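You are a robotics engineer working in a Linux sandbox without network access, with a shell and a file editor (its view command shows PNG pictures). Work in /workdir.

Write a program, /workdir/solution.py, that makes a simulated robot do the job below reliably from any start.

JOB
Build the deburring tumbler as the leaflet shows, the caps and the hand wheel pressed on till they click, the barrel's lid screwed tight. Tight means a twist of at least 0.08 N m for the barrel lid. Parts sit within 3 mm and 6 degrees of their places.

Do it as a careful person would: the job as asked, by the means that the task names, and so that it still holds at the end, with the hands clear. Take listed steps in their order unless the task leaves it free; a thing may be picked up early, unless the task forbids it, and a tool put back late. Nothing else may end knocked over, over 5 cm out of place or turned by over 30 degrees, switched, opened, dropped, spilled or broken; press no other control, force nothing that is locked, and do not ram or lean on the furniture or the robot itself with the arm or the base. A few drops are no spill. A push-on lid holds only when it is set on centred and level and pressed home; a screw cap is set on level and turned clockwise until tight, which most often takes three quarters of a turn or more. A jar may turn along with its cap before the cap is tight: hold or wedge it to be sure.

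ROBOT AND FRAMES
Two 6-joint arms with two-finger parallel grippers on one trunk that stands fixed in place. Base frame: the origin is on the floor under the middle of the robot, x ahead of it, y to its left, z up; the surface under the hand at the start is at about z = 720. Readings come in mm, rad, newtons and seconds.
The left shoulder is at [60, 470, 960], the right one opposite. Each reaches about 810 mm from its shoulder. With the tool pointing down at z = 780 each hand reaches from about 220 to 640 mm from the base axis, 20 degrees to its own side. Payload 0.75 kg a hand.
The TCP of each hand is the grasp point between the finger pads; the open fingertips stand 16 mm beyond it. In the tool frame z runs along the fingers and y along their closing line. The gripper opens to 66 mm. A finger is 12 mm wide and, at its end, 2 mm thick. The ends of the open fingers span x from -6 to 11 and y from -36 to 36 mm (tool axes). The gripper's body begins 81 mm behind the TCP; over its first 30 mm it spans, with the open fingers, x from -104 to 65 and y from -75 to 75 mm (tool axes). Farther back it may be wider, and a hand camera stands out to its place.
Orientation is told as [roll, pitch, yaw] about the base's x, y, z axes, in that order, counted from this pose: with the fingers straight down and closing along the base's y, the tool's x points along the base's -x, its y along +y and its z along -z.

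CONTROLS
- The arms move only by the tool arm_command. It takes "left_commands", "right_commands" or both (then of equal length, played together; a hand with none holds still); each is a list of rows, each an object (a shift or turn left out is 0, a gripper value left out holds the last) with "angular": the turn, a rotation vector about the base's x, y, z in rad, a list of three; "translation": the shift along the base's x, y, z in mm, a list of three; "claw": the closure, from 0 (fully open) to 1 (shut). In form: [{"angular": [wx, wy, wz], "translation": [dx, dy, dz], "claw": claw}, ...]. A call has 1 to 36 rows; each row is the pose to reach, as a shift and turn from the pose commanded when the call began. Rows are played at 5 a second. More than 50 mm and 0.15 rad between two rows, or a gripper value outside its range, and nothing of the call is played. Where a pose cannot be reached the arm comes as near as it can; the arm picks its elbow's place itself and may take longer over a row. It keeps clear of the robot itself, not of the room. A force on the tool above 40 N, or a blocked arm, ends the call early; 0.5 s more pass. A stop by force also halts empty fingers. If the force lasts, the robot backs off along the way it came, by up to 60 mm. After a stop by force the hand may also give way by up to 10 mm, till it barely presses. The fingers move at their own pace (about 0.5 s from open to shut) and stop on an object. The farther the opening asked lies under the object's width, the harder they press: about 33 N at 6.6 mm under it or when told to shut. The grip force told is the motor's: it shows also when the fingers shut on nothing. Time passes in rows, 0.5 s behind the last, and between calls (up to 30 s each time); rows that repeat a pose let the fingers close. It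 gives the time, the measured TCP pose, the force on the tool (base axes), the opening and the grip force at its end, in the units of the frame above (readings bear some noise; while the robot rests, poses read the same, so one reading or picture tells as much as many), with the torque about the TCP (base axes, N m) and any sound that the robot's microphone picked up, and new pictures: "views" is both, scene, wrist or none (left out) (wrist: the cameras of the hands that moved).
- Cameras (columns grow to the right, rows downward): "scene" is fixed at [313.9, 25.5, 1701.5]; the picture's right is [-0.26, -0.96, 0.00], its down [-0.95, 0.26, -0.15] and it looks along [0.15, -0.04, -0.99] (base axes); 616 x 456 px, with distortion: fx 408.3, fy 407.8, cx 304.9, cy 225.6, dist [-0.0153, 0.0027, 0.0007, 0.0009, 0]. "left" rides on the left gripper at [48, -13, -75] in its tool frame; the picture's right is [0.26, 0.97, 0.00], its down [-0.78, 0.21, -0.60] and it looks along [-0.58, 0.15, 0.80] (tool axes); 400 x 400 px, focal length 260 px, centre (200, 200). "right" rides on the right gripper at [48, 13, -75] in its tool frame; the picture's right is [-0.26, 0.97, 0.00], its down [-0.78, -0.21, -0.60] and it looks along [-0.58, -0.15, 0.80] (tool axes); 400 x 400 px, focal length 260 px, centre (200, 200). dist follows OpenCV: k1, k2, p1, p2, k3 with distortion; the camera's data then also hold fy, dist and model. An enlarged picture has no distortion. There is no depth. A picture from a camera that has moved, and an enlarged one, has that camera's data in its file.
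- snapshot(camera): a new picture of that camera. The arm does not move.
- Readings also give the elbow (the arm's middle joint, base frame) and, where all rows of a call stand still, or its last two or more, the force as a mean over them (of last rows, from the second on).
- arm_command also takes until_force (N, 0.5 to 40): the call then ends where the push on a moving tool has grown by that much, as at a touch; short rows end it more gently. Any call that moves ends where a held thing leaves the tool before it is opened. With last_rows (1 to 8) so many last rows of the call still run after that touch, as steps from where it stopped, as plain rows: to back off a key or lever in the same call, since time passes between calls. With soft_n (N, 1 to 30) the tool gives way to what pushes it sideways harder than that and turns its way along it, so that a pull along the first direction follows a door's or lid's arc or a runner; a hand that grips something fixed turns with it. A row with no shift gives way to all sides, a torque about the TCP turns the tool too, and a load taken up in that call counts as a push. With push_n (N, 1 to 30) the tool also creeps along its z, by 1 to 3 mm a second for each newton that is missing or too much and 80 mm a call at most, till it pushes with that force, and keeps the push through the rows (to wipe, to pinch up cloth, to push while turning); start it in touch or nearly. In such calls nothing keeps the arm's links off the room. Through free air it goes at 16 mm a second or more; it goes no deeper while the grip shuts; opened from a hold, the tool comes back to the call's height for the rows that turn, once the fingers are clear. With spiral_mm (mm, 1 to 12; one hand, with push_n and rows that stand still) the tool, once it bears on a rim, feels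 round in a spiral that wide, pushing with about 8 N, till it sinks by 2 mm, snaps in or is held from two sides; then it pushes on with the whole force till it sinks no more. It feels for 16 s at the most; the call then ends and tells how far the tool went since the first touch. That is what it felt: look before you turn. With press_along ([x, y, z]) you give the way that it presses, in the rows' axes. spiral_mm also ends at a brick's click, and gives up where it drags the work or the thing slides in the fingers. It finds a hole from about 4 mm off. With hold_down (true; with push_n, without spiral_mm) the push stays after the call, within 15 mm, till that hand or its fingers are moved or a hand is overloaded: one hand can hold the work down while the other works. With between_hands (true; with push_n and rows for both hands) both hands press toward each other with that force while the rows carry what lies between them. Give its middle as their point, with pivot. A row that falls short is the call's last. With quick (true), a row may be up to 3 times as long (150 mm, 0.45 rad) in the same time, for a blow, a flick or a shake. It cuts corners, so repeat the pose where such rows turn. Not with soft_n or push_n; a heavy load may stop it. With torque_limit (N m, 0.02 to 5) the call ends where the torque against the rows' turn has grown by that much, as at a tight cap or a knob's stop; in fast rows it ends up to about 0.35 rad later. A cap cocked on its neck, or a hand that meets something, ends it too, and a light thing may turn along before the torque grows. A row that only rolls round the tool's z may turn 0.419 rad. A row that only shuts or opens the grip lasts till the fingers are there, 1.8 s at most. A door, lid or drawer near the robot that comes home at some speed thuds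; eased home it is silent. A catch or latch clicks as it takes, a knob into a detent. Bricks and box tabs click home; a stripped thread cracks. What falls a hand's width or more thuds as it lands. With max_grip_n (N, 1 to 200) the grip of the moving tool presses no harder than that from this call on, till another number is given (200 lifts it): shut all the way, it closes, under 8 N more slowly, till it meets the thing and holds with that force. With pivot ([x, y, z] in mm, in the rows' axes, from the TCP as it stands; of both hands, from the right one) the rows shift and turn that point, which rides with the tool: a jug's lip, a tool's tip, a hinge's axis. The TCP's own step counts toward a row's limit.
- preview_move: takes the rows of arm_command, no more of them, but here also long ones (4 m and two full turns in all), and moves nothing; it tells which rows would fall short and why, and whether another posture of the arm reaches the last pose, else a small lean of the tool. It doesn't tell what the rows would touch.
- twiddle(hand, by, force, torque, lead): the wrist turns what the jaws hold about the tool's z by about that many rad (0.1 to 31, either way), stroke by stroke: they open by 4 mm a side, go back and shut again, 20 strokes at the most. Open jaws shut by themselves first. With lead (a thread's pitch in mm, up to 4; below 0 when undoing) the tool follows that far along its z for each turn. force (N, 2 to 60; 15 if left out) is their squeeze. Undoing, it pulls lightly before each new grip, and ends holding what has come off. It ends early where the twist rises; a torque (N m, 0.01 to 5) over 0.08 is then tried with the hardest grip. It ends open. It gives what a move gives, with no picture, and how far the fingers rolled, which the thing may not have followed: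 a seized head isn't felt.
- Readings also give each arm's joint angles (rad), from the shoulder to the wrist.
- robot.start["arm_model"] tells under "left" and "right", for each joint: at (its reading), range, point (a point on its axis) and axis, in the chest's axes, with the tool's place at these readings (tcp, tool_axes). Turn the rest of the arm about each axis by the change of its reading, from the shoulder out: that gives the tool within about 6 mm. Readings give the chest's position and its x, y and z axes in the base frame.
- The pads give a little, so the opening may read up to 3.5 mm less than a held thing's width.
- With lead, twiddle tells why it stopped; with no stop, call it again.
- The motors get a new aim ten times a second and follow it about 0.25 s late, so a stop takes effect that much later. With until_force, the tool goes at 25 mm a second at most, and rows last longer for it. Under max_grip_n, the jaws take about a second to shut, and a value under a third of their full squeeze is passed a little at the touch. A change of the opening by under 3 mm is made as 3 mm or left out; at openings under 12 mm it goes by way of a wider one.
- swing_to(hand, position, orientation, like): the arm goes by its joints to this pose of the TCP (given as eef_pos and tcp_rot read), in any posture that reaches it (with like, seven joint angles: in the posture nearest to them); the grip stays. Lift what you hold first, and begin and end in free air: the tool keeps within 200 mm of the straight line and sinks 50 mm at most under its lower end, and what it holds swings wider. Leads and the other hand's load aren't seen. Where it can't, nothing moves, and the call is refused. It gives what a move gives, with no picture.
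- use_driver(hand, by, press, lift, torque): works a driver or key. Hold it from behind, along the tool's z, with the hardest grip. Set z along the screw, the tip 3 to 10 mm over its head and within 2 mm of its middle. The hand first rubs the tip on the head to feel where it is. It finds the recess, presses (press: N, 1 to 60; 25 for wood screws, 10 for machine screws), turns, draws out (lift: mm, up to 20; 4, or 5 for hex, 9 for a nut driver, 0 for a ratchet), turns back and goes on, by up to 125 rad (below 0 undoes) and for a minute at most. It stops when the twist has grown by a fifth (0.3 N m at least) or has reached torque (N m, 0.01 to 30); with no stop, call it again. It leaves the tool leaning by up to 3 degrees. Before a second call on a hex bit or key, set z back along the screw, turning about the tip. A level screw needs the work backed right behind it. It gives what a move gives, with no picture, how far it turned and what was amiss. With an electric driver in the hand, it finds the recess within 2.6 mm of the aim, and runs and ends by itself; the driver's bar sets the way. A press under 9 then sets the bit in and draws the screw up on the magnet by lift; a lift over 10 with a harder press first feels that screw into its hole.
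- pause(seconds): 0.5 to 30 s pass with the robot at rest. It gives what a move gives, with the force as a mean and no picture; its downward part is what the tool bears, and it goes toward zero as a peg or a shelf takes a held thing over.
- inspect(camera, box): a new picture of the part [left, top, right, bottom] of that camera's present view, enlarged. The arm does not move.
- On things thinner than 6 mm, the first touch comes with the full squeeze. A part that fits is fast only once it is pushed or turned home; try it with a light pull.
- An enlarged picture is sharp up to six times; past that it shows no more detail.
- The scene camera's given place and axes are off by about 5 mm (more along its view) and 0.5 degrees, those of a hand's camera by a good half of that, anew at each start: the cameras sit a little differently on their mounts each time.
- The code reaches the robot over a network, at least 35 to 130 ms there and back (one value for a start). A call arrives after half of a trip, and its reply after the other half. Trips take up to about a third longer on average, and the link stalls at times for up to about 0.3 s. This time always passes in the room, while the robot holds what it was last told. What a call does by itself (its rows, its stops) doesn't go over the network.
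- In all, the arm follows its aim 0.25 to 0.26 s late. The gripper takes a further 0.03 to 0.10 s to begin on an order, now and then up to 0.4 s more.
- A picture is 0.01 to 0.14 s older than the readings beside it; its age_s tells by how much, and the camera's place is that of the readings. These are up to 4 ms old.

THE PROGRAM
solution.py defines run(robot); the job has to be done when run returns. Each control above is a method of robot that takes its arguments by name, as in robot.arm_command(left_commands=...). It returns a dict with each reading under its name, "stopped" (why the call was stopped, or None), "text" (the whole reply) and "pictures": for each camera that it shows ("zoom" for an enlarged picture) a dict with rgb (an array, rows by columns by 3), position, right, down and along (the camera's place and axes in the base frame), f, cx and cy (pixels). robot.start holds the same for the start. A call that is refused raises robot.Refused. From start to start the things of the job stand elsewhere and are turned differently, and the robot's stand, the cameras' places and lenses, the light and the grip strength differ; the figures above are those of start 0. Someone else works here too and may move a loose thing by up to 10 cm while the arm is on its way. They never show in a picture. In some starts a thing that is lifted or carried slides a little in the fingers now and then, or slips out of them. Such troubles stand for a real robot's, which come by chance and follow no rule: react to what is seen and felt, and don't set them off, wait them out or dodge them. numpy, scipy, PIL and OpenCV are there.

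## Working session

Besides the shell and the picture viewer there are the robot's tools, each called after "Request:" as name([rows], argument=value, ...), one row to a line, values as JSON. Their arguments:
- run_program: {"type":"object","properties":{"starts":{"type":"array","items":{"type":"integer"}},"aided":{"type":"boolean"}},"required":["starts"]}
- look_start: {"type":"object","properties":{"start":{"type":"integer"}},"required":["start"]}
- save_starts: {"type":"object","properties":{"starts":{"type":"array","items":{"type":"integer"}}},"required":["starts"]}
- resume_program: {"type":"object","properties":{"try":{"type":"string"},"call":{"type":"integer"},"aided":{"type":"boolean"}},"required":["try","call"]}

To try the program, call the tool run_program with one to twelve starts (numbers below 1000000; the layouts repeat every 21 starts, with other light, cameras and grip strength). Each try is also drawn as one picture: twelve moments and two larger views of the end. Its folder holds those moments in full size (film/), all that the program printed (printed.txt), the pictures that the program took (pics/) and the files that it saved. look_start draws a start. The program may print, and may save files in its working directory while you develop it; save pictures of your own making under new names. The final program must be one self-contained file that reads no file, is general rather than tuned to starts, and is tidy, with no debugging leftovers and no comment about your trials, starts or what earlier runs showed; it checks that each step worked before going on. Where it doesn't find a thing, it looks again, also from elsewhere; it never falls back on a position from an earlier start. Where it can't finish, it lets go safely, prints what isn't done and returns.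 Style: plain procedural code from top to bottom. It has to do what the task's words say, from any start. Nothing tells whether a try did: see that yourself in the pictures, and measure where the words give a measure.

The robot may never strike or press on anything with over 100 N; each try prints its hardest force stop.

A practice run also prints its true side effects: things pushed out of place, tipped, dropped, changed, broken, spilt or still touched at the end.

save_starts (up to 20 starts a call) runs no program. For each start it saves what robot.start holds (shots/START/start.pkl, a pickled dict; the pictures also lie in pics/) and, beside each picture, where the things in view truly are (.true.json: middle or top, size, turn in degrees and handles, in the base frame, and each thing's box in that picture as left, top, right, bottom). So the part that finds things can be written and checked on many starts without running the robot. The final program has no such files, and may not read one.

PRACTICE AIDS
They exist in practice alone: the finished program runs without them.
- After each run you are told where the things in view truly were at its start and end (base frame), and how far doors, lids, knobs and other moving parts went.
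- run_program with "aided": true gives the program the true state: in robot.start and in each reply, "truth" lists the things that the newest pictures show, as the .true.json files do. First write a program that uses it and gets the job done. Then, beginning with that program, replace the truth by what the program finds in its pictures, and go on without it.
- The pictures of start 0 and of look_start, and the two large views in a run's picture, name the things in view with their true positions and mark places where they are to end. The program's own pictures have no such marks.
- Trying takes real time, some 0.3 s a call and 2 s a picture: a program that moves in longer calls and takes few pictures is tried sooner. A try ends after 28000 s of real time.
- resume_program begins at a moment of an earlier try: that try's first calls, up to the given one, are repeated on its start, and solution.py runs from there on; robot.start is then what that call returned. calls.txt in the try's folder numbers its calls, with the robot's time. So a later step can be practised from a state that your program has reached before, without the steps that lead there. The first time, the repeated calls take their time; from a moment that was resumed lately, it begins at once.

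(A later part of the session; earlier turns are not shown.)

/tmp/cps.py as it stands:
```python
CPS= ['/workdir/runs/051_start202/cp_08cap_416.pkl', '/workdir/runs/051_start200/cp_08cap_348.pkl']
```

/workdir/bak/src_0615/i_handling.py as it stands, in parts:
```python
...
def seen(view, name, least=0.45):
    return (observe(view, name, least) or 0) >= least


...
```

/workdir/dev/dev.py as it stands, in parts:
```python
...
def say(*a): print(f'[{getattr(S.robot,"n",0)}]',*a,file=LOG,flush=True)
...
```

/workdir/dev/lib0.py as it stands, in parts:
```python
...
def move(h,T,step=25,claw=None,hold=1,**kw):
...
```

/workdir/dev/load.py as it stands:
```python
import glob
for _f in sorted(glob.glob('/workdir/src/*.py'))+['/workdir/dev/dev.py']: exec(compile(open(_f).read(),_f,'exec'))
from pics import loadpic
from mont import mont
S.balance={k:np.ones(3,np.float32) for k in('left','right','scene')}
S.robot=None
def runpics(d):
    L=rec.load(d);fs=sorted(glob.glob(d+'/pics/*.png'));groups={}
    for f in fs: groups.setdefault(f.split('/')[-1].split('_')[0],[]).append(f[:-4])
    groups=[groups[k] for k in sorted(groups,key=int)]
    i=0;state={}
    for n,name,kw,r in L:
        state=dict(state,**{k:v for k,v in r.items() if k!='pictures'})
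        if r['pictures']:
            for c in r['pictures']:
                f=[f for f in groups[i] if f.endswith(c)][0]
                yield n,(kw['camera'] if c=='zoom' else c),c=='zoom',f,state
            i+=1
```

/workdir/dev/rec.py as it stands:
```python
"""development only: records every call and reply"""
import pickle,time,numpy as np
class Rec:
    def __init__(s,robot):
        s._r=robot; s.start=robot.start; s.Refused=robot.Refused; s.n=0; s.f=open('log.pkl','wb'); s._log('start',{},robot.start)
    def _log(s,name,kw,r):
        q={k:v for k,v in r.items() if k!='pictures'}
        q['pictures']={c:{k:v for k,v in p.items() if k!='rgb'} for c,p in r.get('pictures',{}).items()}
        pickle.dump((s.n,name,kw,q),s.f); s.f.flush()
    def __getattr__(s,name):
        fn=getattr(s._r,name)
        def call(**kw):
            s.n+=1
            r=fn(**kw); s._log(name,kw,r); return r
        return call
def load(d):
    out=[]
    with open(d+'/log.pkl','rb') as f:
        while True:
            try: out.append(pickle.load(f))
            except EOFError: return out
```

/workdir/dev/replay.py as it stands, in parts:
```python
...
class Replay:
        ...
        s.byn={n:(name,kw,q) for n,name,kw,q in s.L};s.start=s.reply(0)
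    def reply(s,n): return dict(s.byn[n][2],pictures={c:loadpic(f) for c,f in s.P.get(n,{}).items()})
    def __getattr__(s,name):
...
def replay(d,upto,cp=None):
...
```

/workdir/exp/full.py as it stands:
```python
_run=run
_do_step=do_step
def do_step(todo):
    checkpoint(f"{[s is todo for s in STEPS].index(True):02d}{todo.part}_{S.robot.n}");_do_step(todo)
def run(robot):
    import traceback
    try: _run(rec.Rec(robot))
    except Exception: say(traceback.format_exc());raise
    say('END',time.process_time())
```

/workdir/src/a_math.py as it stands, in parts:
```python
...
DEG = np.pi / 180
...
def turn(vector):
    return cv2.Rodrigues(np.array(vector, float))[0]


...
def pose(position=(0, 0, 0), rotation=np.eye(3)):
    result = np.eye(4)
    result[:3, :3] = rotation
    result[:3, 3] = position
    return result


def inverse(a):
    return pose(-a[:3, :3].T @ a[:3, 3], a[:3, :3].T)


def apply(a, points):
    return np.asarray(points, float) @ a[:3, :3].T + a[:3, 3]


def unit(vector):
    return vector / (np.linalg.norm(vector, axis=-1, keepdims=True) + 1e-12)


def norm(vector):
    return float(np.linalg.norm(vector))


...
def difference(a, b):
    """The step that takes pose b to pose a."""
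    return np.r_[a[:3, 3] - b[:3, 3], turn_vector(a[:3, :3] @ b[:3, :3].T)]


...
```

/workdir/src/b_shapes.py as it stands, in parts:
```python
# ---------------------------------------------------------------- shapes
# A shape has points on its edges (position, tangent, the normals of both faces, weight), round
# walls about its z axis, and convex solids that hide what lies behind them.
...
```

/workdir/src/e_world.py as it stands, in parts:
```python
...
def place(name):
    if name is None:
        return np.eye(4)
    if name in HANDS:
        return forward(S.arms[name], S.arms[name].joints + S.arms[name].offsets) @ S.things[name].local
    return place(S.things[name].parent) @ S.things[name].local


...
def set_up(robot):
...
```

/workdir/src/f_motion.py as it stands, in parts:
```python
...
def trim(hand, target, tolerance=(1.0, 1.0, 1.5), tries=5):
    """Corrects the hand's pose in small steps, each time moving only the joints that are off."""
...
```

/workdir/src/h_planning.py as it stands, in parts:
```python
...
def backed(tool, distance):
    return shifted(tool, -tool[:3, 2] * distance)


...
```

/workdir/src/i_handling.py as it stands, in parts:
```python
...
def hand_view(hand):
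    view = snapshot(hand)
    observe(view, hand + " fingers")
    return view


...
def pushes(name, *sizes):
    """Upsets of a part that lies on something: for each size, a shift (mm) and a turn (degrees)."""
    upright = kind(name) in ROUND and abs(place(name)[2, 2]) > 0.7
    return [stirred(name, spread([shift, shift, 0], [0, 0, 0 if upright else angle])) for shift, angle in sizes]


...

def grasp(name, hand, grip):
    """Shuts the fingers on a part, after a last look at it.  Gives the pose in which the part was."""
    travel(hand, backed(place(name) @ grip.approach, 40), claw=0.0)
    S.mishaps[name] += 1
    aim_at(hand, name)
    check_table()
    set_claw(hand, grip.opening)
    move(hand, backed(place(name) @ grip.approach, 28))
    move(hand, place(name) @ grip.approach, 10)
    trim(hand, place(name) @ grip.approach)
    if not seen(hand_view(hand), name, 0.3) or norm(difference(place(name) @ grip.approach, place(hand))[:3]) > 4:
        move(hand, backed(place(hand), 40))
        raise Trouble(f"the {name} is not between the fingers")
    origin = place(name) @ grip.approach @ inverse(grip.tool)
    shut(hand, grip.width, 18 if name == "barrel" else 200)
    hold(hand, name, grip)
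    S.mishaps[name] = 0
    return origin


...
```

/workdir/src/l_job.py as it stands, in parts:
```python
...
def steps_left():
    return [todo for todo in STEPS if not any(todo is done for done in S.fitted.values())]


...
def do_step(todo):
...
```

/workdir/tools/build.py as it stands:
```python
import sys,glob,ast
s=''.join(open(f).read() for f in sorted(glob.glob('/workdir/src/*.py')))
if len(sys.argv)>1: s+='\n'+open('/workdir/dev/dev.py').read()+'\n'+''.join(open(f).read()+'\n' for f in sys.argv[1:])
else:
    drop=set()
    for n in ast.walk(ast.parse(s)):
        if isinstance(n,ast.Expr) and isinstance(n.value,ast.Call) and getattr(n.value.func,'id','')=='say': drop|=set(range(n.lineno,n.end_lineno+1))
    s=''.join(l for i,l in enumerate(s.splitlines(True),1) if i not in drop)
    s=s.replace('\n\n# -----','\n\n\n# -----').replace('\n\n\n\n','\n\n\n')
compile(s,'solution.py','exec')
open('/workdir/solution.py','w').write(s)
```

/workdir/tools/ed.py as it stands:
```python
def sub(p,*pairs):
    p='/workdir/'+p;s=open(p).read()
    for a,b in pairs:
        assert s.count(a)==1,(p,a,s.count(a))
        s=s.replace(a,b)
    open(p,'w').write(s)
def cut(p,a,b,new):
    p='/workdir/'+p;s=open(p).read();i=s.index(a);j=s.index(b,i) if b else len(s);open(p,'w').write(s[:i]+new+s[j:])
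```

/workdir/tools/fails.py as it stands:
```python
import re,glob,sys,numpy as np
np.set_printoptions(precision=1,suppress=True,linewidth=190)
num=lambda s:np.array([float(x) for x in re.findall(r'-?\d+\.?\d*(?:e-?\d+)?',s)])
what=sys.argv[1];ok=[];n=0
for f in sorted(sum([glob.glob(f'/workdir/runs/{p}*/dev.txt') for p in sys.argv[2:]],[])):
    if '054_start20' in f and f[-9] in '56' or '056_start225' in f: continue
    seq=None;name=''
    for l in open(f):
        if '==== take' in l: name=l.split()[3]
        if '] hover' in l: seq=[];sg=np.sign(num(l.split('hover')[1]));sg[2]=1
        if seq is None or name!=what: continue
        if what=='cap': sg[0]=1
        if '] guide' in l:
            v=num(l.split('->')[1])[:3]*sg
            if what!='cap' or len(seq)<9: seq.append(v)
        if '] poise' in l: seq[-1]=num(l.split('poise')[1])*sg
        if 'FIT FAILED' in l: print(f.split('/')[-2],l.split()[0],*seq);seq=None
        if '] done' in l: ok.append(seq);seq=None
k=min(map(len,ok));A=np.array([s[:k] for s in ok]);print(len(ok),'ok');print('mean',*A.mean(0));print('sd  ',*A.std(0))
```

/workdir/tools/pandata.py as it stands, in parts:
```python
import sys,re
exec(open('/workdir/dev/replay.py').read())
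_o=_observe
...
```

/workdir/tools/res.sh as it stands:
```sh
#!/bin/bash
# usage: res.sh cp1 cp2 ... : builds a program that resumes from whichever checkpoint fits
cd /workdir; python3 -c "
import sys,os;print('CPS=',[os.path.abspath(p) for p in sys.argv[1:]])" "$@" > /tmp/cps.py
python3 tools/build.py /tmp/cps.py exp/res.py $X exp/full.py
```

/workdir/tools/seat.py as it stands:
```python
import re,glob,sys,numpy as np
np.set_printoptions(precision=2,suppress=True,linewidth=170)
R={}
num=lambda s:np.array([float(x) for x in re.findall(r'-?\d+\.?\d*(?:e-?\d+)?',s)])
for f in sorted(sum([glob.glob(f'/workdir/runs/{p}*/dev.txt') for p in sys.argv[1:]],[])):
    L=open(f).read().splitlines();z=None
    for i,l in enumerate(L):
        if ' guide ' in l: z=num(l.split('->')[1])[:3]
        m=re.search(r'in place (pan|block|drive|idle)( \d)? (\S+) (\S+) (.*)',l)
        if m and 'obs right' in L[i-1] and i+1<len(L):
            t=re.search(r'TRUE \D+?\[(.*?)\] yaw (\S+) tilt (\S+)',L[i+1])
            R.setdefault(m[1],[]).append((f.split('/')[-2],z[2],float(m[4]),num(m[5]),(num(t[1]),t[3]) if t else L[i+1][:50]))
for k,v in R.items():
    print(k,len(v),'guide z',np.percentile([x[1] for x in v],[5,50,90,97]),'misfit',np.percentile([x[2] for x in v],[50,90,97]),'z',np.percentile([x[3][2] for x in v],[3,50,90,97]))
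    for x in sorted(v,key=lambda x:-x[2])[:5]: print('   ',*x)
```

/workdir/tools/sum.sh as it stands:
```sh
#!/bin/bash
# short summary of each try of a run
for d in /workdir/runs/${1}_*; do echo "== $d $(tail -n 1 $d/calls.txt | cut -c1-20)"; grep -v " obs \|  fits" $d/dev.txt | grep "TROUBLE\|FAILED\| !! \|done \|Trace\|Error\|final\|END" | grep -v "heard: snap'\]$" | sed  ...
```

```bash
cd /workdir && cat > /tmp/j4.py <<'EOF'
exec(open('/workdir/dev/replay.py').read())
import re,glob,cv2
from scipy.optimize import least_squares
np.set_printoptions(precision=1,suppress=True,linewidth=190)
num=lambda s:np.array([float(x) for x in re.findall(r'-?\d+\.?\d*(?:e-?\d+)?',s)])
sift=cv2.SIFT_create()
for f in sorted(glob.glob('/workdir/runs/05[4-7]*/dev.txt')):
    L=open(f).read().splitlines();r=None
    for i,l in enumerate(L):
        if '==== take barrel' in l and 'left' in l:
            obs=[int(num(x)[0]) for x in L[i+1:i+6] if 'obs left' in x and ' barrel ' in x][:2]
            if len(obs)<2: continue
            r=r or Replay(f[:-8]);pics=[];J=[]
            for n in obs:
                while 'left' not in r.P.get(n,{}): n-=1
                pics.append(r.reply(n)['pictures']['left']);m=n
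                while 'left_joint angles' not in r.byn[m][2]: m-=1
                J.append(np.degrees(r.byn[m][2]['left_joint angles'])[[0,1,3,4,5,6]])
            g=[cv2.cvtColor(p['rgb'],cv2.COLOR_RGB2GRAY) for p in pics]
            ms=[(~cv2.dilate(((p['rgb'][...,2]<.45*p['rgb'][...,0])|(p['rgb'].max(2)<50)).astype(np.uint8),np.ones((15,15),np.uint8)).astype(bool)).astype(np.uint8) for p in pics]
            (k0,d0),(k1,d1)=[sift.detectAndCompute(x,m) for x,m in zip(g,ms)]
            if d0 is None or d1 is None or len(d1)<3: continue
            PQ=np.array([k0[m.queryIdx].pt+k1[m.trainIdx].pt for m,n in cv2.BFMatcher().knnMatch(d0,d1,k=2) if m.distance<.7*n.distance]).reshape(-1,4)
            d=np.linalg.norm(PQ[:,:2]-PQ[:,2:],axis=1);PQ=PQ[(d>1.5)&(d<60)]
            if len(PQ)<15: print(f.split('/')[-2],'few');continue
            F=[pose(p['position'],np.c_[p['right'],p['down'],p['along']]) for p in pics];fo=pics[0]['f']
            rays=unit(np.c_[(PQ[:,:2]-200)/fo,np.ones(len(PQ))]@F[0][:3,:3].T)
            def res(x):
                B=pose(F[1][:3,3]+x[:3],turn(x[3:6]*DEG)@F[1][:3,:3]);c=apply(inverse(B),F[0][:3,3]+rays*x[6:,None])
                return np.r_[(c[:,:2]/c[:,2:]*fo+200-PQ[:,2:]).ravel(),x[:3]/3,(x[6:]-380)/150]
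            s=least_squares(res,np.r_[np.zeros(6),np.full(len(PQ),380.)],loss='soft_l1',f_scale=.5,max_nfev=30)
            print(f.split('/')[-2],obs[0],len(PQ),s.x[:3],'rot',s.x[3:6],J[0],J[1],[round(p.get('age_s',0),2) for p in pics])
EOF
python3 /tmp/j4.py 2>&1 | tail -40
```

```text
054_start207 525 46 [ -4.    3.6 -23.7] rot [-1.5 -4.5  0.4] [35.3 53.8 70.7  0.7 -1.3 -1. ] [35.1 63.2 55.1  3.3  4.5 -3.5] [0.05, 0.05]
054_start210 602 22 [-21.5  -3.5   2.9] rot [ 0.8 -0.3  2.9] [ 39.2  57.9  66.9   0.5 -10.   -1.8] [39.1 68.3 48.5  6.2 -2.6 -7.2] [0.04, 0.04]
054_start211 few
054_start214 552 15 [-10.3 -11.4   1.3] rot [ 0.8 -0.6  5.4] [ 36.7  54.2  74.1   4.2 -11.1   0.6] [36.5 63.3 58.2  5.7 -4.9 -0.6] [0.02, 0.03]
054_start214 573 26 [-11.2  -3.6   1.1] rot [ 1.7 -1.2  3. ] [36.6 53.2 71.5  1.1 -2.8  3.7] [36.5 63.5 54.4  2.5  3.8  2.5] [0.03, 0.02]
054_start215 few
055_start205 509 17 [-5.1  0.2 -0.4] rot [-0.3 -0.8  0.5] [41.6 51.5 68.2 -1.1 10.6 -0.8] [41.7 61.2 53.6 -2.5 15.2  0.5] [0.11, 0.1]
055_start206 few
055_start219 569 23 [ -8.2 -13.5 -18.9] rot [-1.7 -3.9  2.8] [35.7 51.9 75.3  4.4 -7.9  1.8] [35.4 60.1 61.4  4.2 -2.2  1.9] [0.05, 0.04]
055_start220 574 17 [-15.7  -2.6 -14.3] rot [-1.  -3.1  3.2] [ 32.7  54.3  74.1   0.8 -10.1   4.1] [33.  63.5 57.9 12.9 -3.3 -7.9] [0.04, 0.04]
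056_start223 640 58 [-8.4  0.5 -0.1] rot [ 0.4 -0.8  1.4] [36.2 58.2 66.1 -1.5 -7.5  2.1] [36.2 68.4 48.   4.6  0.3 -3.3] [0.04, 0.05]
056_start226 few
056_start227 613 83 [-6.8 -0.1  2.3] rot [ 0.1 -0.6  0.8] [39.8 52.9 73.  -1.4 -7.6  3.5] [39.7 61.8 58.5 -7.  -2.4  8.9] [0.02, 0.05]
056_start228 519 71 [-10.5  -0.9   2.4] rot [ 0.9 -0.7  1. ] [35.4 54.  70.6 -0.8 -1.4  0.3] [35.1 63.1 55.5 -3.5  4.3  3.2] [0.13, 0.14]
056_start231 535 83 [-7.8 -3.7 -2.7] rot [-0.6 -0.9  0.9] [39.  58.1 66.3 -3.1 -9.6  2. ] [39.1 68.4 47.9 -9.2 -1.7  8.1] [0.05, 0.03]
056_start232 541 39 [-6.5 -0.7  0.2] rot [ 0.5 -0.8  1.3] [39.5 53.8 70.8 -2.6 -3.4  4.5] [39.4 63.2 55.2 -5.3  2.8  7.7] [0.04, 0.03]
057_start235 few
057_start235 556 16 [ -4.4 -17.9   4.8] rot [0.4 0.  5.1] [ 36.7  54.6  73.3   2.9 -11.2   1.9] [36.3 63.7 57.4  6.3 -4.3 -1.4] [0.04, 0.03]
057_start235 few
057_start235 few
057_start235 few
057_start235 few
057_start236 532 65 [ -3.5  -4.5 -11.3] rot [-1.2 -2.3  0.6] [38.3 57.8 66.8 -4.1 -7.8  0.7] [ 38.2  68.   48.9 -13.9  -0.1  10.2] [0.02, 0.05]
057_start239 542 76 [-8.1  0.5  2.1] rot [ 0.  -0.3  0.8] [ 40.4  52.9  77.5   0.9 -14.   -1.3] [40.  61.9 62.   0.1 -8.  -0.6] [0.03, 0.02]
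057_start240 525 26 [ -6.1  -5.8 -18.7] rot [-1.3 -4.1  2. ] [35.3 51.5 75.6  3.  -7.5  2.9] [35.4 60.4 61.3  7.8 -2.4 -1.7] [0.03, 0.04]
057_start241 532 76 [-8.4 -2.2 -7.2] rot [-0.5 -1.9  1. ] [32.9 53.6 71.  -2.3 -1.1  7.1] [32.9 63.6 54.4 -3.8  5.2  8.8] [0.05, 0.04]
057_start243 few
057_start244 534 41 [ -1.5   0.8 -27.6] rot [-1.6 -4.9  0.8] [36.3 58.1 66.1  0.5 -7.3  0.1] [36.2 68.3 48.2 -0.5  0.2  1.6] [0.05, 0.04]
057_start246 571 15 [ -4.3 -24.5 -41.5] rot [-3.6 -6.9  3.5] [ 35.4  56.2  69.9   0.3 -12.3   3.2] [35.3 65.7 53.5 -0.1 -5.9  3.6] [0.09, 0.11]
```

```bash
cd /workdir && sed -n 110,233p src/h_planning.py
```

```text
def strain(hand, tool):
    """How awkward it is for the arm to come to a pose and to lift from it; infinite if it cannot."""
    if tool[2, 2] > 0:
        return np.inf
    joints, postures = np.zeros(6), []
    for at in (backed(tool, 40), tool, shifted(tool, Z * 40)):
        joints = easy_posture(hand, at, near=joints)
        if joints is None:
            return np.inf
        postures.append(joints)
    span = norm(apply(tool, S.arms[hand].wrist) - S.arms[hand].shoulder)
    stretch = max(0, span - 560) / 30 + max(0, postures[1][1] - 1.1) * 15
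    return 0.4 * abs(postures[1][3]) + np.ptp(postures, axis=0)[3] + 0.25 * abs(joints[5]) + stretch


def surroundings(name):
    """All obstacles but a part and the hands."""
    return obstacles("", [name] + [hand + part for hand in HANDS for part in ("", " fingers")])


def crowding(name, tool, opening):
    """How near the hand comes to other things at a grip and on the way in; infinite if too near."""
    if over_table(apply(tool, np.vstack(finger_shape(round(opening)).bodies))) < 0.3:
        return np.inf
    things = surroundings(name)
    fingers, body = np.min([hand_gaps(backed(tool, back), opening, things) for back in (0, 20, 40)], axis=0)
    return np.inf if fingers < 1 or body < 5 else 4 / fingers + 10 / body


def easiest(hand, name, frame, tool, opening, rolls=(0,)):
    """The effort of a grip on a part in the given pose, and which of the part's like sides to take."""
    options = [(strain(hand, frame @ change @ tool) + cost, change) for change, cost in symmetries(hand, name, frame, rolls)]
    best = np.inf, None
    for effort, change in sorted(options, key=lambda option: option[0]):
        if effort < best[0]:
            effort += crowding(name, frame @ change @ tool, opening)
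            best = min(best, (effort, change), key=lambda option: option[0])
    return best


def takings(hands, name, start, choices):
    """The ways to take a part in a pose, the easiest first: effort, hand, grip and side."""
    result = []
    for hand in hands:
        for grip in choices:
            effort, side = easiest(hand, name, start, grip.approach, grip.opening, (0, 10, -10, 20, -20))
            if effort < np.inf:
                result.append((effort + grip.cost, hand, grip, side))
    return sorted(result, key=lambda option: option[0])


def choose(name, options, goal):
    """The best of these takings whose grip also brings the part to the goal, or None."""
    best = None
    for effort, hand, grip, taken in options:
        if effort < (best.effort if best else np.inf):
            more, side = easiest(hand, name, goal, grip.tool, grip.width + 5)
            if effort + more < (best.effort if best else np.inf):
                best = SimpleNamespace(name=name, effort=effort + more, hand=hand, grip=grip, taken=taken,
                                       goal=goal @ side, detour=False, step=None)
    return best


def choose_fitting(hand, name, start, goal):
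    return choose(name, takings([hand], name, start, FITTING_GRIPS[kind(name)]), goal)


def free_spots(name, rest):
    """Spots along the table's near edge, the roomiest first, each with the poses in which the part has room there."""
    things, points = surroundings(name), cloud(S.things[name].shape)
    yaws = (0,) if kind(name) in ROUND and rest is not ON_SIDE else (0, 25, -25, 50, -50)
    yaws += (180, 205, 155) if rest is not UPRIGHT and len(yaws) > 1 else ()
    abreast, spots = apply(inverse(place("edge")), place("base")[:3, 3])[0], []
    for x in range(-90, 211, 30):
        for y in (80, 60) if x < 120 else (80, 120, 160, 200):
            spot = place("edge") @ pose([abreast + x, y, 0])
            stages = [spot @ resting(kind(name), turn(Z * yaw * DEG) @ rest) for yaw in yaws]
            room = gap_to(apply(stages[0], points), things)
            if room > 12:
                spots.append((abs(x) / 30 - room, spot, [stage for stage in stages if gap_to(apply(stage, points), things, 9) > 8]))
    return [spot[1:] for spot in sorted(spots, key=lambda spot: spot[0])]


def choose_detour(hand, name, goal):
    """The best way to put a part where the hand can take it on to its goal, or else a quarter turn nearer to that."""
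    part, now = kind(name), inverse(place("table")) @ place(name)
    standing = part in MOVING_GRIPS and now[2, 2] > 0.995 and abs(now[2, 3]) < 2
    choices = MOVING_GRIPS[part] if standing else turning_grips(name)
    options = takings(HANDS, name, place(name), choices)
    for rank, rest in enumerate(RESTS[part][:1 if standing else None] if options else ()):
        plans = []
        for spot, stages in free_spots(name, rest):
            for stage in stages:
                plan = choose(name, options, stage)
                if plan and rank:
                    nearer = spot @ resting(part, ON_SIDE if rest is OVERTURNED else UPRIGHT)
                    onward = choose(name, takings(["right"], name, stage, choices), nearer)
                else:
                    onward = plan and choose_fitting(hand, name, stage, goal)
                if onward:
                    plan.effort, plan.detour = plan.effort + onward.effort + 0.5 + 5 * rank, True
                    plans.append(plan)
            if len(plans) >= 8:
                break
        if plans:
            return min(plans, key=lambda plan: plan.effort)
    return None


def choose_way(hand, names, goal):
    """A way to bring one of these parts to the goal, straight or by a detour.

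    Those farthest back go first, before the growing tumbler stands in the way.
    """
    plans = []
    for name in sorted(names, key=lambda name: -apply(inverse(place("edge")), middle(name))[1]):
        plans += filter(None, [choose_fitting(hand, name, place(name), goal)])
        if all(plan.effort > 4 and kind(name) not in ROLLERS for plan in plans):
            plans += filter(None, [choose_detour(hand, name, goal)])
        if any(plan.effort < 7 for plan in plans):
            break
    if not plans:
        raise Trouble(f"no grip takes the {kind(names[0])} to its place")
    return min(plans, key=lambda plan: plan.effort)
```

```bash
cd /workdir && cat > /tmp/e.py <<'EOF'
exec(open('/workdir/tools/ed.py').read())
sub('src/i_handling.py',
('''def grasp(name, hand, grip):''','''def centre_on(hand, name, grip):
    """Centres the open fingers on a part.  Tells whether the camera then shows it between them."""
    for _ in range(2):
        trim(hand, place(name) @ grip.approach)
        view = hand_view(hand)
        if not (seen(view, name, 0.3) or seen(view, name, 0.6, pushes(name, (4, 4)))):
            return False
        if norm(difference(place(name) @ grip.approach, place(hand))[:3]) < 4:
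            return True
    return False


def grasp(name, hand, grip):'''),
('''    trim(hand, place(name) @ grip.approach)
    if not seen(hand_view(hand), name, 0.3) or norm(difference(place(name) @ grip.approach, place(hand))[:3]) > 4:
        move(hand, backed(place(hand), 40))
''','''    if not centre_on(hand, name, grip):
        grip.cost += 0.5
        move(hand, backed(place(hand), 40))
'''))
EOF
python3 /tmp/e.py && tools/res.sh runs/057_start235/cp_12barrel_537.pkl
```

```text
(no output)
```

Request:
resume_program(try="057_start235", call=537, aided=true)

```text
start 235: the program ran to its end; ended at 1065 s after 252 calls; force stops 0; side effects: none; picture: runs/058_start235/film.png
truly, at the start (base frame, mm): chip pan middle [360.0, -35.0, 730.0], turned -137.0 degrees; bearing block middle [620.0, 134.0, 743.0], turned -154.0 degrees; bearing block middle [493.0, 90.0, 743.0], turned -117.0 degrees; bearing block middle [579.0, 100.0, 743.0], turned -120.0 degrees; bearing block middle [550.0, 56.0, 743.0], turned -107.0 degrees; drive roller middle [629.0, -131.0, 740.0], turned 139.0 degrees; idle roller middle [674.0, -155.0, 740.0], turned 139.0 degrees; tumbler barrel middle [634.0, 6.0, 769.0], turned 60.0 degrees; bearing cap middle [288.0, -260.0, 726.0], turned -151.0 degrees; bearing cap middle [291.0, -114.0, 726.0], turned -119.0 degrees; bearing cap middle [298.0, -197.0, 726.0], turned -99.0 degrees; bearing cap middle [385.0, -202.0, 726.0], turned -131.0 degrees; hand wheel middle [543.0, -256.0, 729.0], turned 56.0 degrees; barrel lid middle [419.0, -288.0, 727.0], turned 34.0 degrees; tumbler base middle [491.0, -110.0, 730.0], turned -135.0 degrees; leaflet middle [703.0, -325.0, 853.0], turned -136.0 degrees
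truly, at the end (base frame, mm): chip pan middle [492.0, -108.0, 740.0], turned -135.0 degrees; bearing block middle [456.0, -175.0, 753.0], turned -135.0 degrees; bearing block middle [558.0, -74.0, 753.0], turned -135.0 degrees; bearing block middle [527.0, -43.0, 753.0], turned -135.0 degrees; bearing block middle [426.0, -145.0, 753.0], turned -135.0 degrees; drive roller middle [469.0, -102.0, 767.0], turned 135.0 degrees; idle roller middle [507.0, -124.0, 767.0], turned -45.0 degrees; tumbler barrel middle [496.0, -105.0, 797.0], turned 128.0 degrees; bearing cap middle [527.0, -44.0, 773.0], turned 45.0 degrees; bearing cap middle [426.0, -145.0, 773.0], turned -135.0 degrees; bearing cap middle [456.0, -175.0, 773.0], turned -135.0 degrees; bearing cap middle [558.0, -74.0, 773.0], turned -135.0 degrees; hand wheel middle [405.0, -165.0, 767.0], turned -45.0 degrees; barrel lid middle [528.0, -73.0, 797.0], turned 135.0 degrees; leaflet middle [703.0, -325.0, 853.0], turned -136.0 degrees; tumbler base middle [491.0, -110.0, 730.0], turned -135.0 degrees
Trouble: the lid is no longer where it was
The tumbler is built.
```

```bash
cd /workdir && head -30 runs/058_start235/dev.txt | cut -c1-170; grep -n "lean\|] barrel\|final" runs/058_start235/dev.txt | cut -c1-250; python3 tools/fails.py block 057 | cut -c1-200; python3 tools/fails.py cap 057 | cut -c1-220;  python3 tools/seat.py 057 | grep -v "^  " | cut -c1-200; W=150 tools/sum.sh 057 8 | grep -v "done\|END\|final"
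```

```text
[537] restored (0.0, '/workdir/runs/057_start235/cp_12barrel_537.pkl')
[543]   obs scene 1603 base 0.64 [-0.08  0.05  0.08  0.    0.02 -0.05] sd [0.8  0.82 0.85 0.12 0.11 0.43]
[544]   obs scene 1603 wheel 0.89 [-0.97 -0.34  0.15 -0.17  0.17  0.04] sd [0.48 0.52 0.83 0.51 0.51 0.51]
[544] in place wheel 0.8884563149879985 0.34 [ 91.93 -21.41  47.4   -0.03  89.76   0.03]
[544]   obs scene 1603 cap 2 0.63 [-0.45 -0.01  0.06 -0.03  0.14 -0.32] sd [0.43 0.46 0.88 0.51 0.51 0.51]
[544] in place cap 2 0.6327663808901374 0.14 [ 72.33 -21.29  47.04  -0.08  -0.13  -0.32]
[544]   obs scene 1603 cap 4 0.78 [-0.5  -0.1   0.11 -0.39 -0.07  0.01] sd [0.44 0.45 0.87 0.51 0.51 0.51]
[544] in place cap 4 0.7762203105298588 0.17 [72.43 20.74 47.08  0.33 -0.22  0.01]
[544]   obs scene 1603 cap 3 0.86 [-0.3  -0.6   0.26  0.2   0.27  0.23] sd [0.44 0.45 0.91 0.51 0.51 0.51]
[544] in place cap 3 0.8573555309442 0.24 [-71.37 -20.78  47.21  -0.32  -0.06   0.23]
[544]   obs scene 1603 cap 1 0.98 [-0.02  0.06  0.06 -0.78 -0.43 -0.23] sd [0.43 0.46 0.91 0.51 0.51 0.51]
[544] in place cap 1 0.9849741490151932 0.15 [-72.03  20.95  47.03   0.85  -0.24  -0.23]
[545]   obs scene 2777 barrel 0.89 [-0.05  0.07  0.07  0.   -0.01  0.  ] sd [0.18 0.2  0.85 0.11 0.1  0.21]
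[546]   obs scene 2777 lid 0.91 [ 0.01 -0.01 -0.03 -0.    0.    0.  ] sd [0.13 0.32 0.72 0.09 0.09 0.21]
[546] survey [('barrel', '[-182.7    19.43   -0.01    0.03    0.08 -102.87]'), ('lid', '[ 176.95   74.56    0.01    0.01    0.01 -148.58]')]
[546] checkpoint 12barrel_546
[546] ==== take barrel left True 56 3.4 [-182.7    19.43   -0.01    0.03    0.08 -102.87]
[548]   obs left 259 barrel 0.77 [ 1.72  0.8   0.99  0.04 -0.1   0.04] sd [1.03 1.17 0.82 0.28 0.29 0.35]
[554]   obs left 259 barrel 0.88 [ 0.11  0.36  0.14 -0.01  0.12 -0.  ] sd [0.9  0.87 0.67 0.26 0.27 0.34]
[557]   obs left 259 barrel 0.89 [-0.43  0.26  0.03  0.1   0.32  0.  ] sd [0.88 0.78 0.47 0.56 0.63 0.41]
[557] hold barrel True [ 1.   -0.07 -0.66  0.06  0.47 -0.11]
[559]   obs left 259 barrel 0.86 [-0.02 -0.04  0.   -0.03  0.03 -0.  ] sd [0.44 0.36 0.16 0.29 0.33 0.46]
[559] hold barrel True [ 0.99 -0.11 -0.64  0.08  0.48 -0.14]
[566]   obs left 259 barrel 0.8 [ 0.62  0.93  0.74 -0.12  0.09  0.02] sd [1.41 1.34 0.83 0.27 0.28 0.36]
[566] ==== take barrel right False 56 1.1 [ -91.71 -136.53   -0.05    0.01    0.    -91.12]
[569]   obs right 259 barrel 0.86 [-1.24  2.16  1.28  0.09  0.01  0.06] sd [1.3  1.28 0.78 0.26 0.27 0.34]
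[574]   obs right 259 barrel 0.94 [-0.68 -0.59  0.39 -0.    0.12  0.01] sd [0.75 0.72 0.56 0.24 0.25 0.34]
[577]   obs right 259 barrel 0.92 [-0.42 -0.14 -0.01  0.01  0.36 -0.  ] sd [0.71 0.82 0.45 0.63 0.55 0.4 ]
[577] hold barrel True [-0.54  0.25 -1.27 -0.06  0.23  0.28]
[579]   obs right 259 barrel 0.83 [-0.05  0.02 -0.04  0.11 -0.1  -0.03] sd [0.32 0.2  0.44 0.4  0.43 0.26]
92:[648] barrel [0.24 0.2  0.41] [ 0.24 -0.13 -0.15] TRUE tumbler barrel [-5.7  0.  77. ] yaw 134.0 tilt 90 base [491.0, -110.0, 730.0] -135.0
199:[775] final height 85.29267159827396 True
227:[786] lean [array([-0.3,  0.5,  0.1]), array([-0.1, -0.3,  0. ]), array([-0.3,  0.4,  0. ]), array([-0.3, -0.4, -0.1])]
230:[788] barrel [-1.72 -0.14  0.87] [-1.71 -0.26 -0.27] TRUE tumbler barrel [-7.1  0.  77. ] yaw 128.0 tilt 90 base [491.0, -110.0, 730.0] -135.0
48 ok
mean [ 3.1  2.9 11.2] [ 3.1  0.  10.5] [-0.2 -0.2 10. ] [-0.5  0.   4.8] [-0.8 -0.1  0.5] [-0.2 -0.1 -0.3]
sd   [0.6 0.4 0.5] [0.8 0.7 0.5] [0.3 0.3 0.9] [0.8 0.4 1.2] [1.  0.6 0.5] [0.5 0.5 0.4]
48 ok
mean [0.  3.  9.4] [-0.1 -1.2  9.3] [-0.  -0.9  6.4] [ 0.2 -0.7  4.5] [ 0.1 -0.6  2.5] [-0.1 -0.2  3.4] [-1.  -0.1  1.4]
sd   [0.4 0.4 0.5] [0.7 0.5 0.7] [0.5 0.4 0.5] [0.6 0.3 0.7] [0.6 0.3 0.6] [0.4 0.4 0.6] [0.5 0.3 0.5]
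pan 12 guide z [-2.52 -0.86  0.93  1.01] misfit [0.62 0.83 0.95] z [8.08 8.51 9.5  9.59]
block 48 guide z [-0.97 -0.29  0.18  0.42] misfit [0.2  0.3  0.41] z [ 9.61 10.14 10.42 10.64]
drive 12 guide z [-0.33  0.1   0.67  0.76] misfit [0.28 0.47 0.57] z [46.9  47.26 47.58 47.68]
idle 12 guide z [-0.26  0.25  0.84  0.89] misfit [0.26 0.59 0.61] z [47.   47.33 47.51 47.64]
== /workdir/runs/057_start234 698 1015.1 s arm_com
== /workdir/runs/057_start235 648 898.2 s arm_comm
[546] TROUBLE the barrel is not between the fingers
[562] TROUBLE the barrel is not between the fingers
[581] TROUBLE the barrel is not between the fingers
[600] TROUBLE the barrel is not between the fingers
[622] TROUBLE the barrel is not between the fingers
[645] TROUBLE the barrel is not between the fingers
== /workdir/runs/057_start236 756 1033.1 s arm_com
== /workdir/runs/057_start237 750 1025.4 s arm_com
== /workdir/runs/057_start238 747 1053.0 s arm_com
== /workdir/runs/057_start239 794 1181.9 s arm_com
[607] TROUBLE the lid is not where it was
== /workdir/runs/057_start240 744 1019.5 s arm_com
== /workdir/runs/057_start241 759 1055.2 s arm_com
== /workdir/runs/057_start242 743 1062.9 s arm_com
== /workdir/runs/057_start243 857 1169.8 s arm_com
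[242] TROUBLE the block 2 has slid in the fingers
[619] TROUBLE the barrel is not where it was
== /workdir/runs/057_start244 770 1065.3 s arm_com
== /workdir/runs/057_start246 813 1117.7 s arm_com
[636] TROUBLE the lid is no longer where it was
```

```bash
cd /workdir && cat exp/res.py exp/repcap.py | head -50; grep -n "def restore" -A16 dev/dev.py; grep -n "def checkpoint" -A10 dev/dev.py
```

```text
def set_up(robot):
    import glob
    best=None
    for p in CPS:
        d=pickle.load(open(p,'rb'))[1]
        e=norm(np.array(d['readings']['right_joint angles'])-robot.start['right_joint angles'])+abs(d['readings']['clock']-robot.start['clock'])*1e-3
        if best is None or e<best[0]: best=e,p
    restore(robot,best[1]);take_readings(robot.start);say('restored',best)
    after_restore()
def after_restore():
    if 'lid' in S.fitted:
        for t in steps_left():
            n=[n for n in PARTS if kind(n)==t.part and n not in S.fitted][0]
            S.things[n].shape=SHAPES[t.part];S.fitted[n]=t;fix_in_place(n)
class Again(Exception): pass
_poise=poise
def poise(name,goal,shift,*a,**k):
    if kind(name)=='cap' and shift[2]==3.5: raise Again()
    _poise(name,goal,shift,*a,**k)
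def fit_held(todo,name,goal):
    for i in range(10):
        try: ok=todo.fit(name,goal)
        except Again: ok=True
        if not ok: say('FIT FAILED',name)
        relax('right');move('right',shifted(place('right'),Z*18));shake(name, spread([0.7, 0.1, 0.7], [0.2, 5, 0.2]))
    S.stop=True;raise KeyError('stop')
_run0=run
def run(robot):
    try: _run0(robot)
    except KeyError: pass
52:def restore(robot,path):
53-    n,d=pickle.load(open(path,'rb'));S.sounds=[];S.__dict__.update(d);S.robot=robot;robot.n=n;S.fitted={n:STEPS[i] for n,i in S.fitted.items()}
54-    for name,t in S.things.items():
55-        k=name.split()[0]
56-        if k in SHAPES and t.shape: t.shape=SHAPES[k]
57-        if name.endswith('fingers'): t.shape=finger_shape(S.arms[k].width)
58-    if 'trunk' in S.things: S.things['trunk'].shape=None
59-    S.trunk=TRUNK,inverse(pose([0,0,960])),apply(pose([0,0,960]),TRUNK.middle)
60-    if 'edge' not in S.things: settle('edge','table',pose(apply(BT,[0,-200,0])-TABLE*Z,BT[:3,:3]),np.zeros(6))
61-def doubt(name, other):
62-    slope = relative(name, other)
63-    return slope @ S.covariance @ slope.T
64-_observe=observe
65-def observe(view,name,*a,**k):
66-    c=view.camera+' camera';A=place(name);rel=inverse(place(c))@A;sd=np.sqrt(np.diag(doubt(name,c)))
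67-    sh=_observe(view,name,*a,**k)
68-    if 'fingers' not in name or (sh or 0)<.7: say('  obs',view.camera,int(view.focal),name,sh and round(sh,2),fmt(difference(place(name),place(c)@rel)),'sd',fmt(sd))
48:def checkpoint(tag):
49-    d={k:v for k,v in S.__dict__.items() if k!='robot'};d['fitted']={n:[s is t for s in STEPS].index(True) for n,t in S.fitted.items()}
50-    for v in S.lenses.values(): v.maps={}
51-    pickle.dump((S.robot.n,d),open(f'cp_{tag}.pkl','wb'));say('checkpoint',tag)
52-def restore(robot,path):
53-    n,d=pickle.load(open(path,'rb'));S.sounds=[];S.__dict__.update(d);S.robot=robot;robot.n=n;S.fitted={n:STEPS[i] for n,i in S.fitted.items()}
54-    for name,t in S.things.items():
55-        k=name.split()[0]
56-        if k in SHAPES and t.shape: t.shape=SHAPES[k]
57-        if name.endswith('fingers'): t.shape=finger_shape(S.arms[k].width)
58-    if 'trunk' in S.things: S.things['trunk'].shape=None
```

```bash
cd /workdir && cat > exp/onestep.py <<'EOF'
def run(robot):
    set_up(robot)
    try: do_step(steps_left()[0])
    except Trouble as t: say('TROUBLE',t)
EOF
X=exp/onestep.py tools/res.sh runs/057_start235/cp_12barrel_537.pkl
```

```text
(no output)
```

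Request:
resume_program(try="057_start235", call=537, aided=true)

```text
start 235: the program ran to its end; ended at 768 s after 48 calls; force stops 0; side effects: none; picture: runs/059_start235/film.png
truly, at the start (base frame, mm): chip pan middle [360.0, -35.0, 730.0], turned -137.0 degrees; bearing block middle [620.0, 134.0, 743.0], turned -154.0 degrees; bearing block middle [493.0, 90.0, 743.0], turned -117.0 degrees; bearing block middle [579.0, 100.0, 743.0], turned -120.0 degrees; bearing block middle [550.0, 56.0, 743.0], turned -107.0 degrees; drive roller middle [629.0, -131.0, 740.0], turned 139.0 degrees; idle roller middle [674.0, -155.0, 740.0], turned 139.0 degrees; tumbler barrel middle [634.0, 6.0, 769.0], turned 60.0 degrees; bearing cap middle [288.0, -260.0, 726.0], turned -151.0 degrees; bearing cap middle [291.0, -114.0, 726.0], turned -119.0 degrees; bearing cap middle [298.0, -197.0, 726.0], turned -99.0 degrees; bearing cap middle [385.0, -202.0, 726.0], turned -131.0 degrees; hand wheel middle [543.0, -256.0, 729.0], turned 56.0 degrees; barrel lid middle [419.0, -288.0, 727.0], turned 34.0 degrees; tumbler base middle [491.0, -110.0, 730.0], turned -135.0 degrees; leaflet middle [703.0, -325.0, 853.0], turned -136.0 degrees
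truly, at the end (base frame, mm): chip pan middle [492.0, -108.0, 740.0], turned -135.0 degrees; bearing block middle [456.0, -176.0, 753.0], turned -135.0 degrees; bearing block middle [425.0, -145.0, 753.0], turned -135.0 degrees; drive roller middle [469.0, -102.0, 767.0], turned 135.0 degrees; idle roller middle [507.0, -125.0, 767.0], turned 135.0 degrees; tumbler barrel middle [495.0, -106.0, 797.0], turned 62.0 degrees; bearing cap middle [527.0, -44.0, 773.0], turned 45.0 degrees; bearing cap middle [425.0, -145.0, 773.0], turned -135.0 degrees; bearing cap middle [456.0, -176.0, 773.0], turned -135.0 degrees; bearing cap middle [558.0, -74.0, 773.0], turned -135.0 degrees; hand wheel middle [406.0, -165.0, 767.0], turned -45.0 degrees; barrel lid middle [419.0, -288.0, 727.0], turned 34.0 degrees; tumbler base middle [491.0, -110.0, 730.0], turned -135.0 degrees; roller rest middle [654.0, -138.0, 731.0], turned -131.0 degrees; leaflet middle [703.0, -325.0, 853.0], turned -136.0 degrees; buckle prong middle [741.0, 127.0, 727.0], turned -147.0 degrees
```

```bash
cd /workdir && cut -c1-170 runs/059_start235/dev.txt | head -24
```

```text
[537] restored (0.0, '/workdir/runs/057_start235/cp_12barrel_537.pkl')
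[537] checkpoint 12barrel_537
[537] ==== take barrel left True 56 3.3 [-182.66   19.63   -0.02    0.03    0.08 -102.93]
[540]   obs left 259 barrel 0.88 [ 2.68  3.28  0.5   0.13 -0.13  0.15] sd [1.06 1.22 0.84 0.28 0.29 0.35]
[547]   obs left 259 barrel 0.25 [ 0. -0. -0. -0.  0. -0.] sd [0.84 0.82 0.63 0.25 0.26 0.34]
[547]   obs left 259 barrel 0.85 [-1.63 -4.03  0.28 -0.11  0.2   0.01] sd [0.84 0.82 0.63 0.25 0.26 0.34]
[550]   obs left 259 barrel 0.86 [-0.22 -0.38  0.44 -0.26  0.3   0.01] sd [0.9  0.8  0.48 0.57 0.62 0.41]
[550] hold barrel True [ 0.57 -0.41  0.08  0.16  0.45 -0.35]
[552]   obs left 259 barrel 0.87 [-0.08 -0.23  0.02 -0.16  0.11  0.  ] sd [0.43 0.41 0.16 0.32 0.33 0.46]
[552] hold barrel True [ 0.5  -0.63  0.18  0.24  0.41 -0.52]
[559]   obs left 259 barrel 0.82 [-0.1   0.28  0.92 -0.21  0.13  0.  ] sd [1.43 1.36 0.86 0.28 0.29 0.36]
[559] ==== take barrel right False 56 1.1 [ -91.91 -136.78   -0.07    0.02    0.    -91.17]
[562]   obs right 259 barrel 0.86 [-1.48  2.06  1.3   0.11  0.02  0.06] sd [1.31 1.29 0.78 0.26 0.27 0.34]
[567]   obs right 259 barrel 0.95 [-0.49 -0.39  0.4   0.    0.12  0.01] sd [0.77 0.73 0.56 0.23 0.25 0.34]
[570]   obs right 259 barrel 0.91 [-0.24  0.1   0.07  0.07  0.3  -0.  ] sd [0.71 0.82 0.45 0.63 0.55 0.4 ]
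[570] hold barrel True [-1.1   0.24 -1.17 -0.06  0.16  0.27]
[572]   obs right 259 barrel 0.81 [-0.02  0.07 -0.11  0.13 -0.11 -0.05] sd [0.32 0.2  0.45 0.41 0.43 0.27]
[572] hold barrel True [-1.12  0.31 -1.05 -0.07 -0.02  0.32]
[574]   obs right 259 base 0.96 [-0.02  0.05  0.01  0.01 -0.    0.05] sd [0.96 0.96 0.72 0.26 0.26 0.3 ]
[574]   obs right 259 barrel 0.77 [-0.16 -0.21  0.36 -0.15  0.13  0.02] sd [0.28 0.26 0.51 0.45 0.46 0.25]
[574] hold barrel True [-0.91  0.27 -1.45 -0.06  0.18  0.29]
[577] hover [-0.65  0.46  7.34]
[578] guide [0, 0, 0] (0, 0, 0) -> [ 0.26 -0.98 -0.45] [0.14 0.   4.3 ]
[579] swivel [ 3.7  -0.66  4.45] [-9.6, -7.7, 2.4]
```

```bash
cd /workdir && cat tools/build.py && python3 tools/build.py && python3 tools/lint.py; wc -l solution.py; grep -n "say(\|true(\|inbase\|fmt(\|checkpoint\|pickle\|open(" solution.py; head -40 solution.py
```

```text
import sys,glob,ast
s=''.join(open(f).read() for f in sorted(glob.glob('/workdir/src/*.py')))
if len(sys.argv)>1: s+='\n'+open('/workdir/dev/dev.py').read()+'\n'+''.join(open(f).read()+'\n' for f in sys.argv[1:])
else:
    drop=set()
    for n in ast.walk(ast.parse(s)):
        if isinstance(n,ast.Expr) and isinstance(n.value,ast.Call) and getattr(n.value.func,'id','')=='say': drop|=set(range(n.lineno,n.end_lineno+1))
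    s=''.join(l for i,l in enumerate(s.splitlines(True),1) if i not in drop)
    s=s.replace('\n\n# -----','\n\n\n# -----').replace('\n\n\n\n','\n\n\n')
compile(s,'solution.py','exec')
open('/workdir/solution.py','w').write(s)
unused top: ['run']
nudged unused  missing  shadows {'step'}
line unused  missing  shadows {'trim'}
rectangle unused  missing  shadows {'corners', 'trim'}
make_shape unused  missing  shadows {'middle'}
hidden unused  missing  shadows {'place'}
visible_edges unused  missing  shadows {'spread', 'place'}
search unused  missing  shadows {'spread', 'place'}
match unused  missing  shadows {'place', 'step'}
refine unused  missing  shadows {'step'}
learn unused  missing  shadows {'step'}
observe unused  missing  shadows {'step'}
command unused  missing  shadows {'step'}
divided unused  missing  shadows {'step'}
straight unused  missing  shadows {'step'}
trim unused  missing  shadows {'step'}
symmetries unused  missing  shadows {'step'}
long lines [1246, 2064, 2078, 2190, 2415] lines 2489
2489 solution.py
2458:def sits_true():
2477:            finished = not steps_left() and sits_true()
"""Builds the deburring tumbler in the order of its leaflet.

Lengths are in mm and angles in rad.  A pose is a 4 x 4 matrix in the robot's base frame.
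"""
from collections import Counter
from functools import lru_cache
from types import SimpleNamespace

import cv2
import numpy as np
from scipy.spatial import ConvexHull
from scipy.spatial.transform import Rotation

S = SimpleNamespace()
HANDS = ("left", "right")
X, Y, Z = np.eye(3)
DEG = np.pi / 180


class Trouble(Exception):
    """A step did not work out."""


# ---------------------------------------------------------------- poses

def turn(vector):
    return cv2.Rodrigues(np.array(vector, float))[0]


def turn_vector(matrix):
    return Rotation.from_matrix(matrix).as_rotvec()


def pose(position=(0, 0, 0), rotation=np.eye(3)):
    result = np.eye(4)
    result[:3, :3] = rotation
    result[:3, 3] = position
    return result
```

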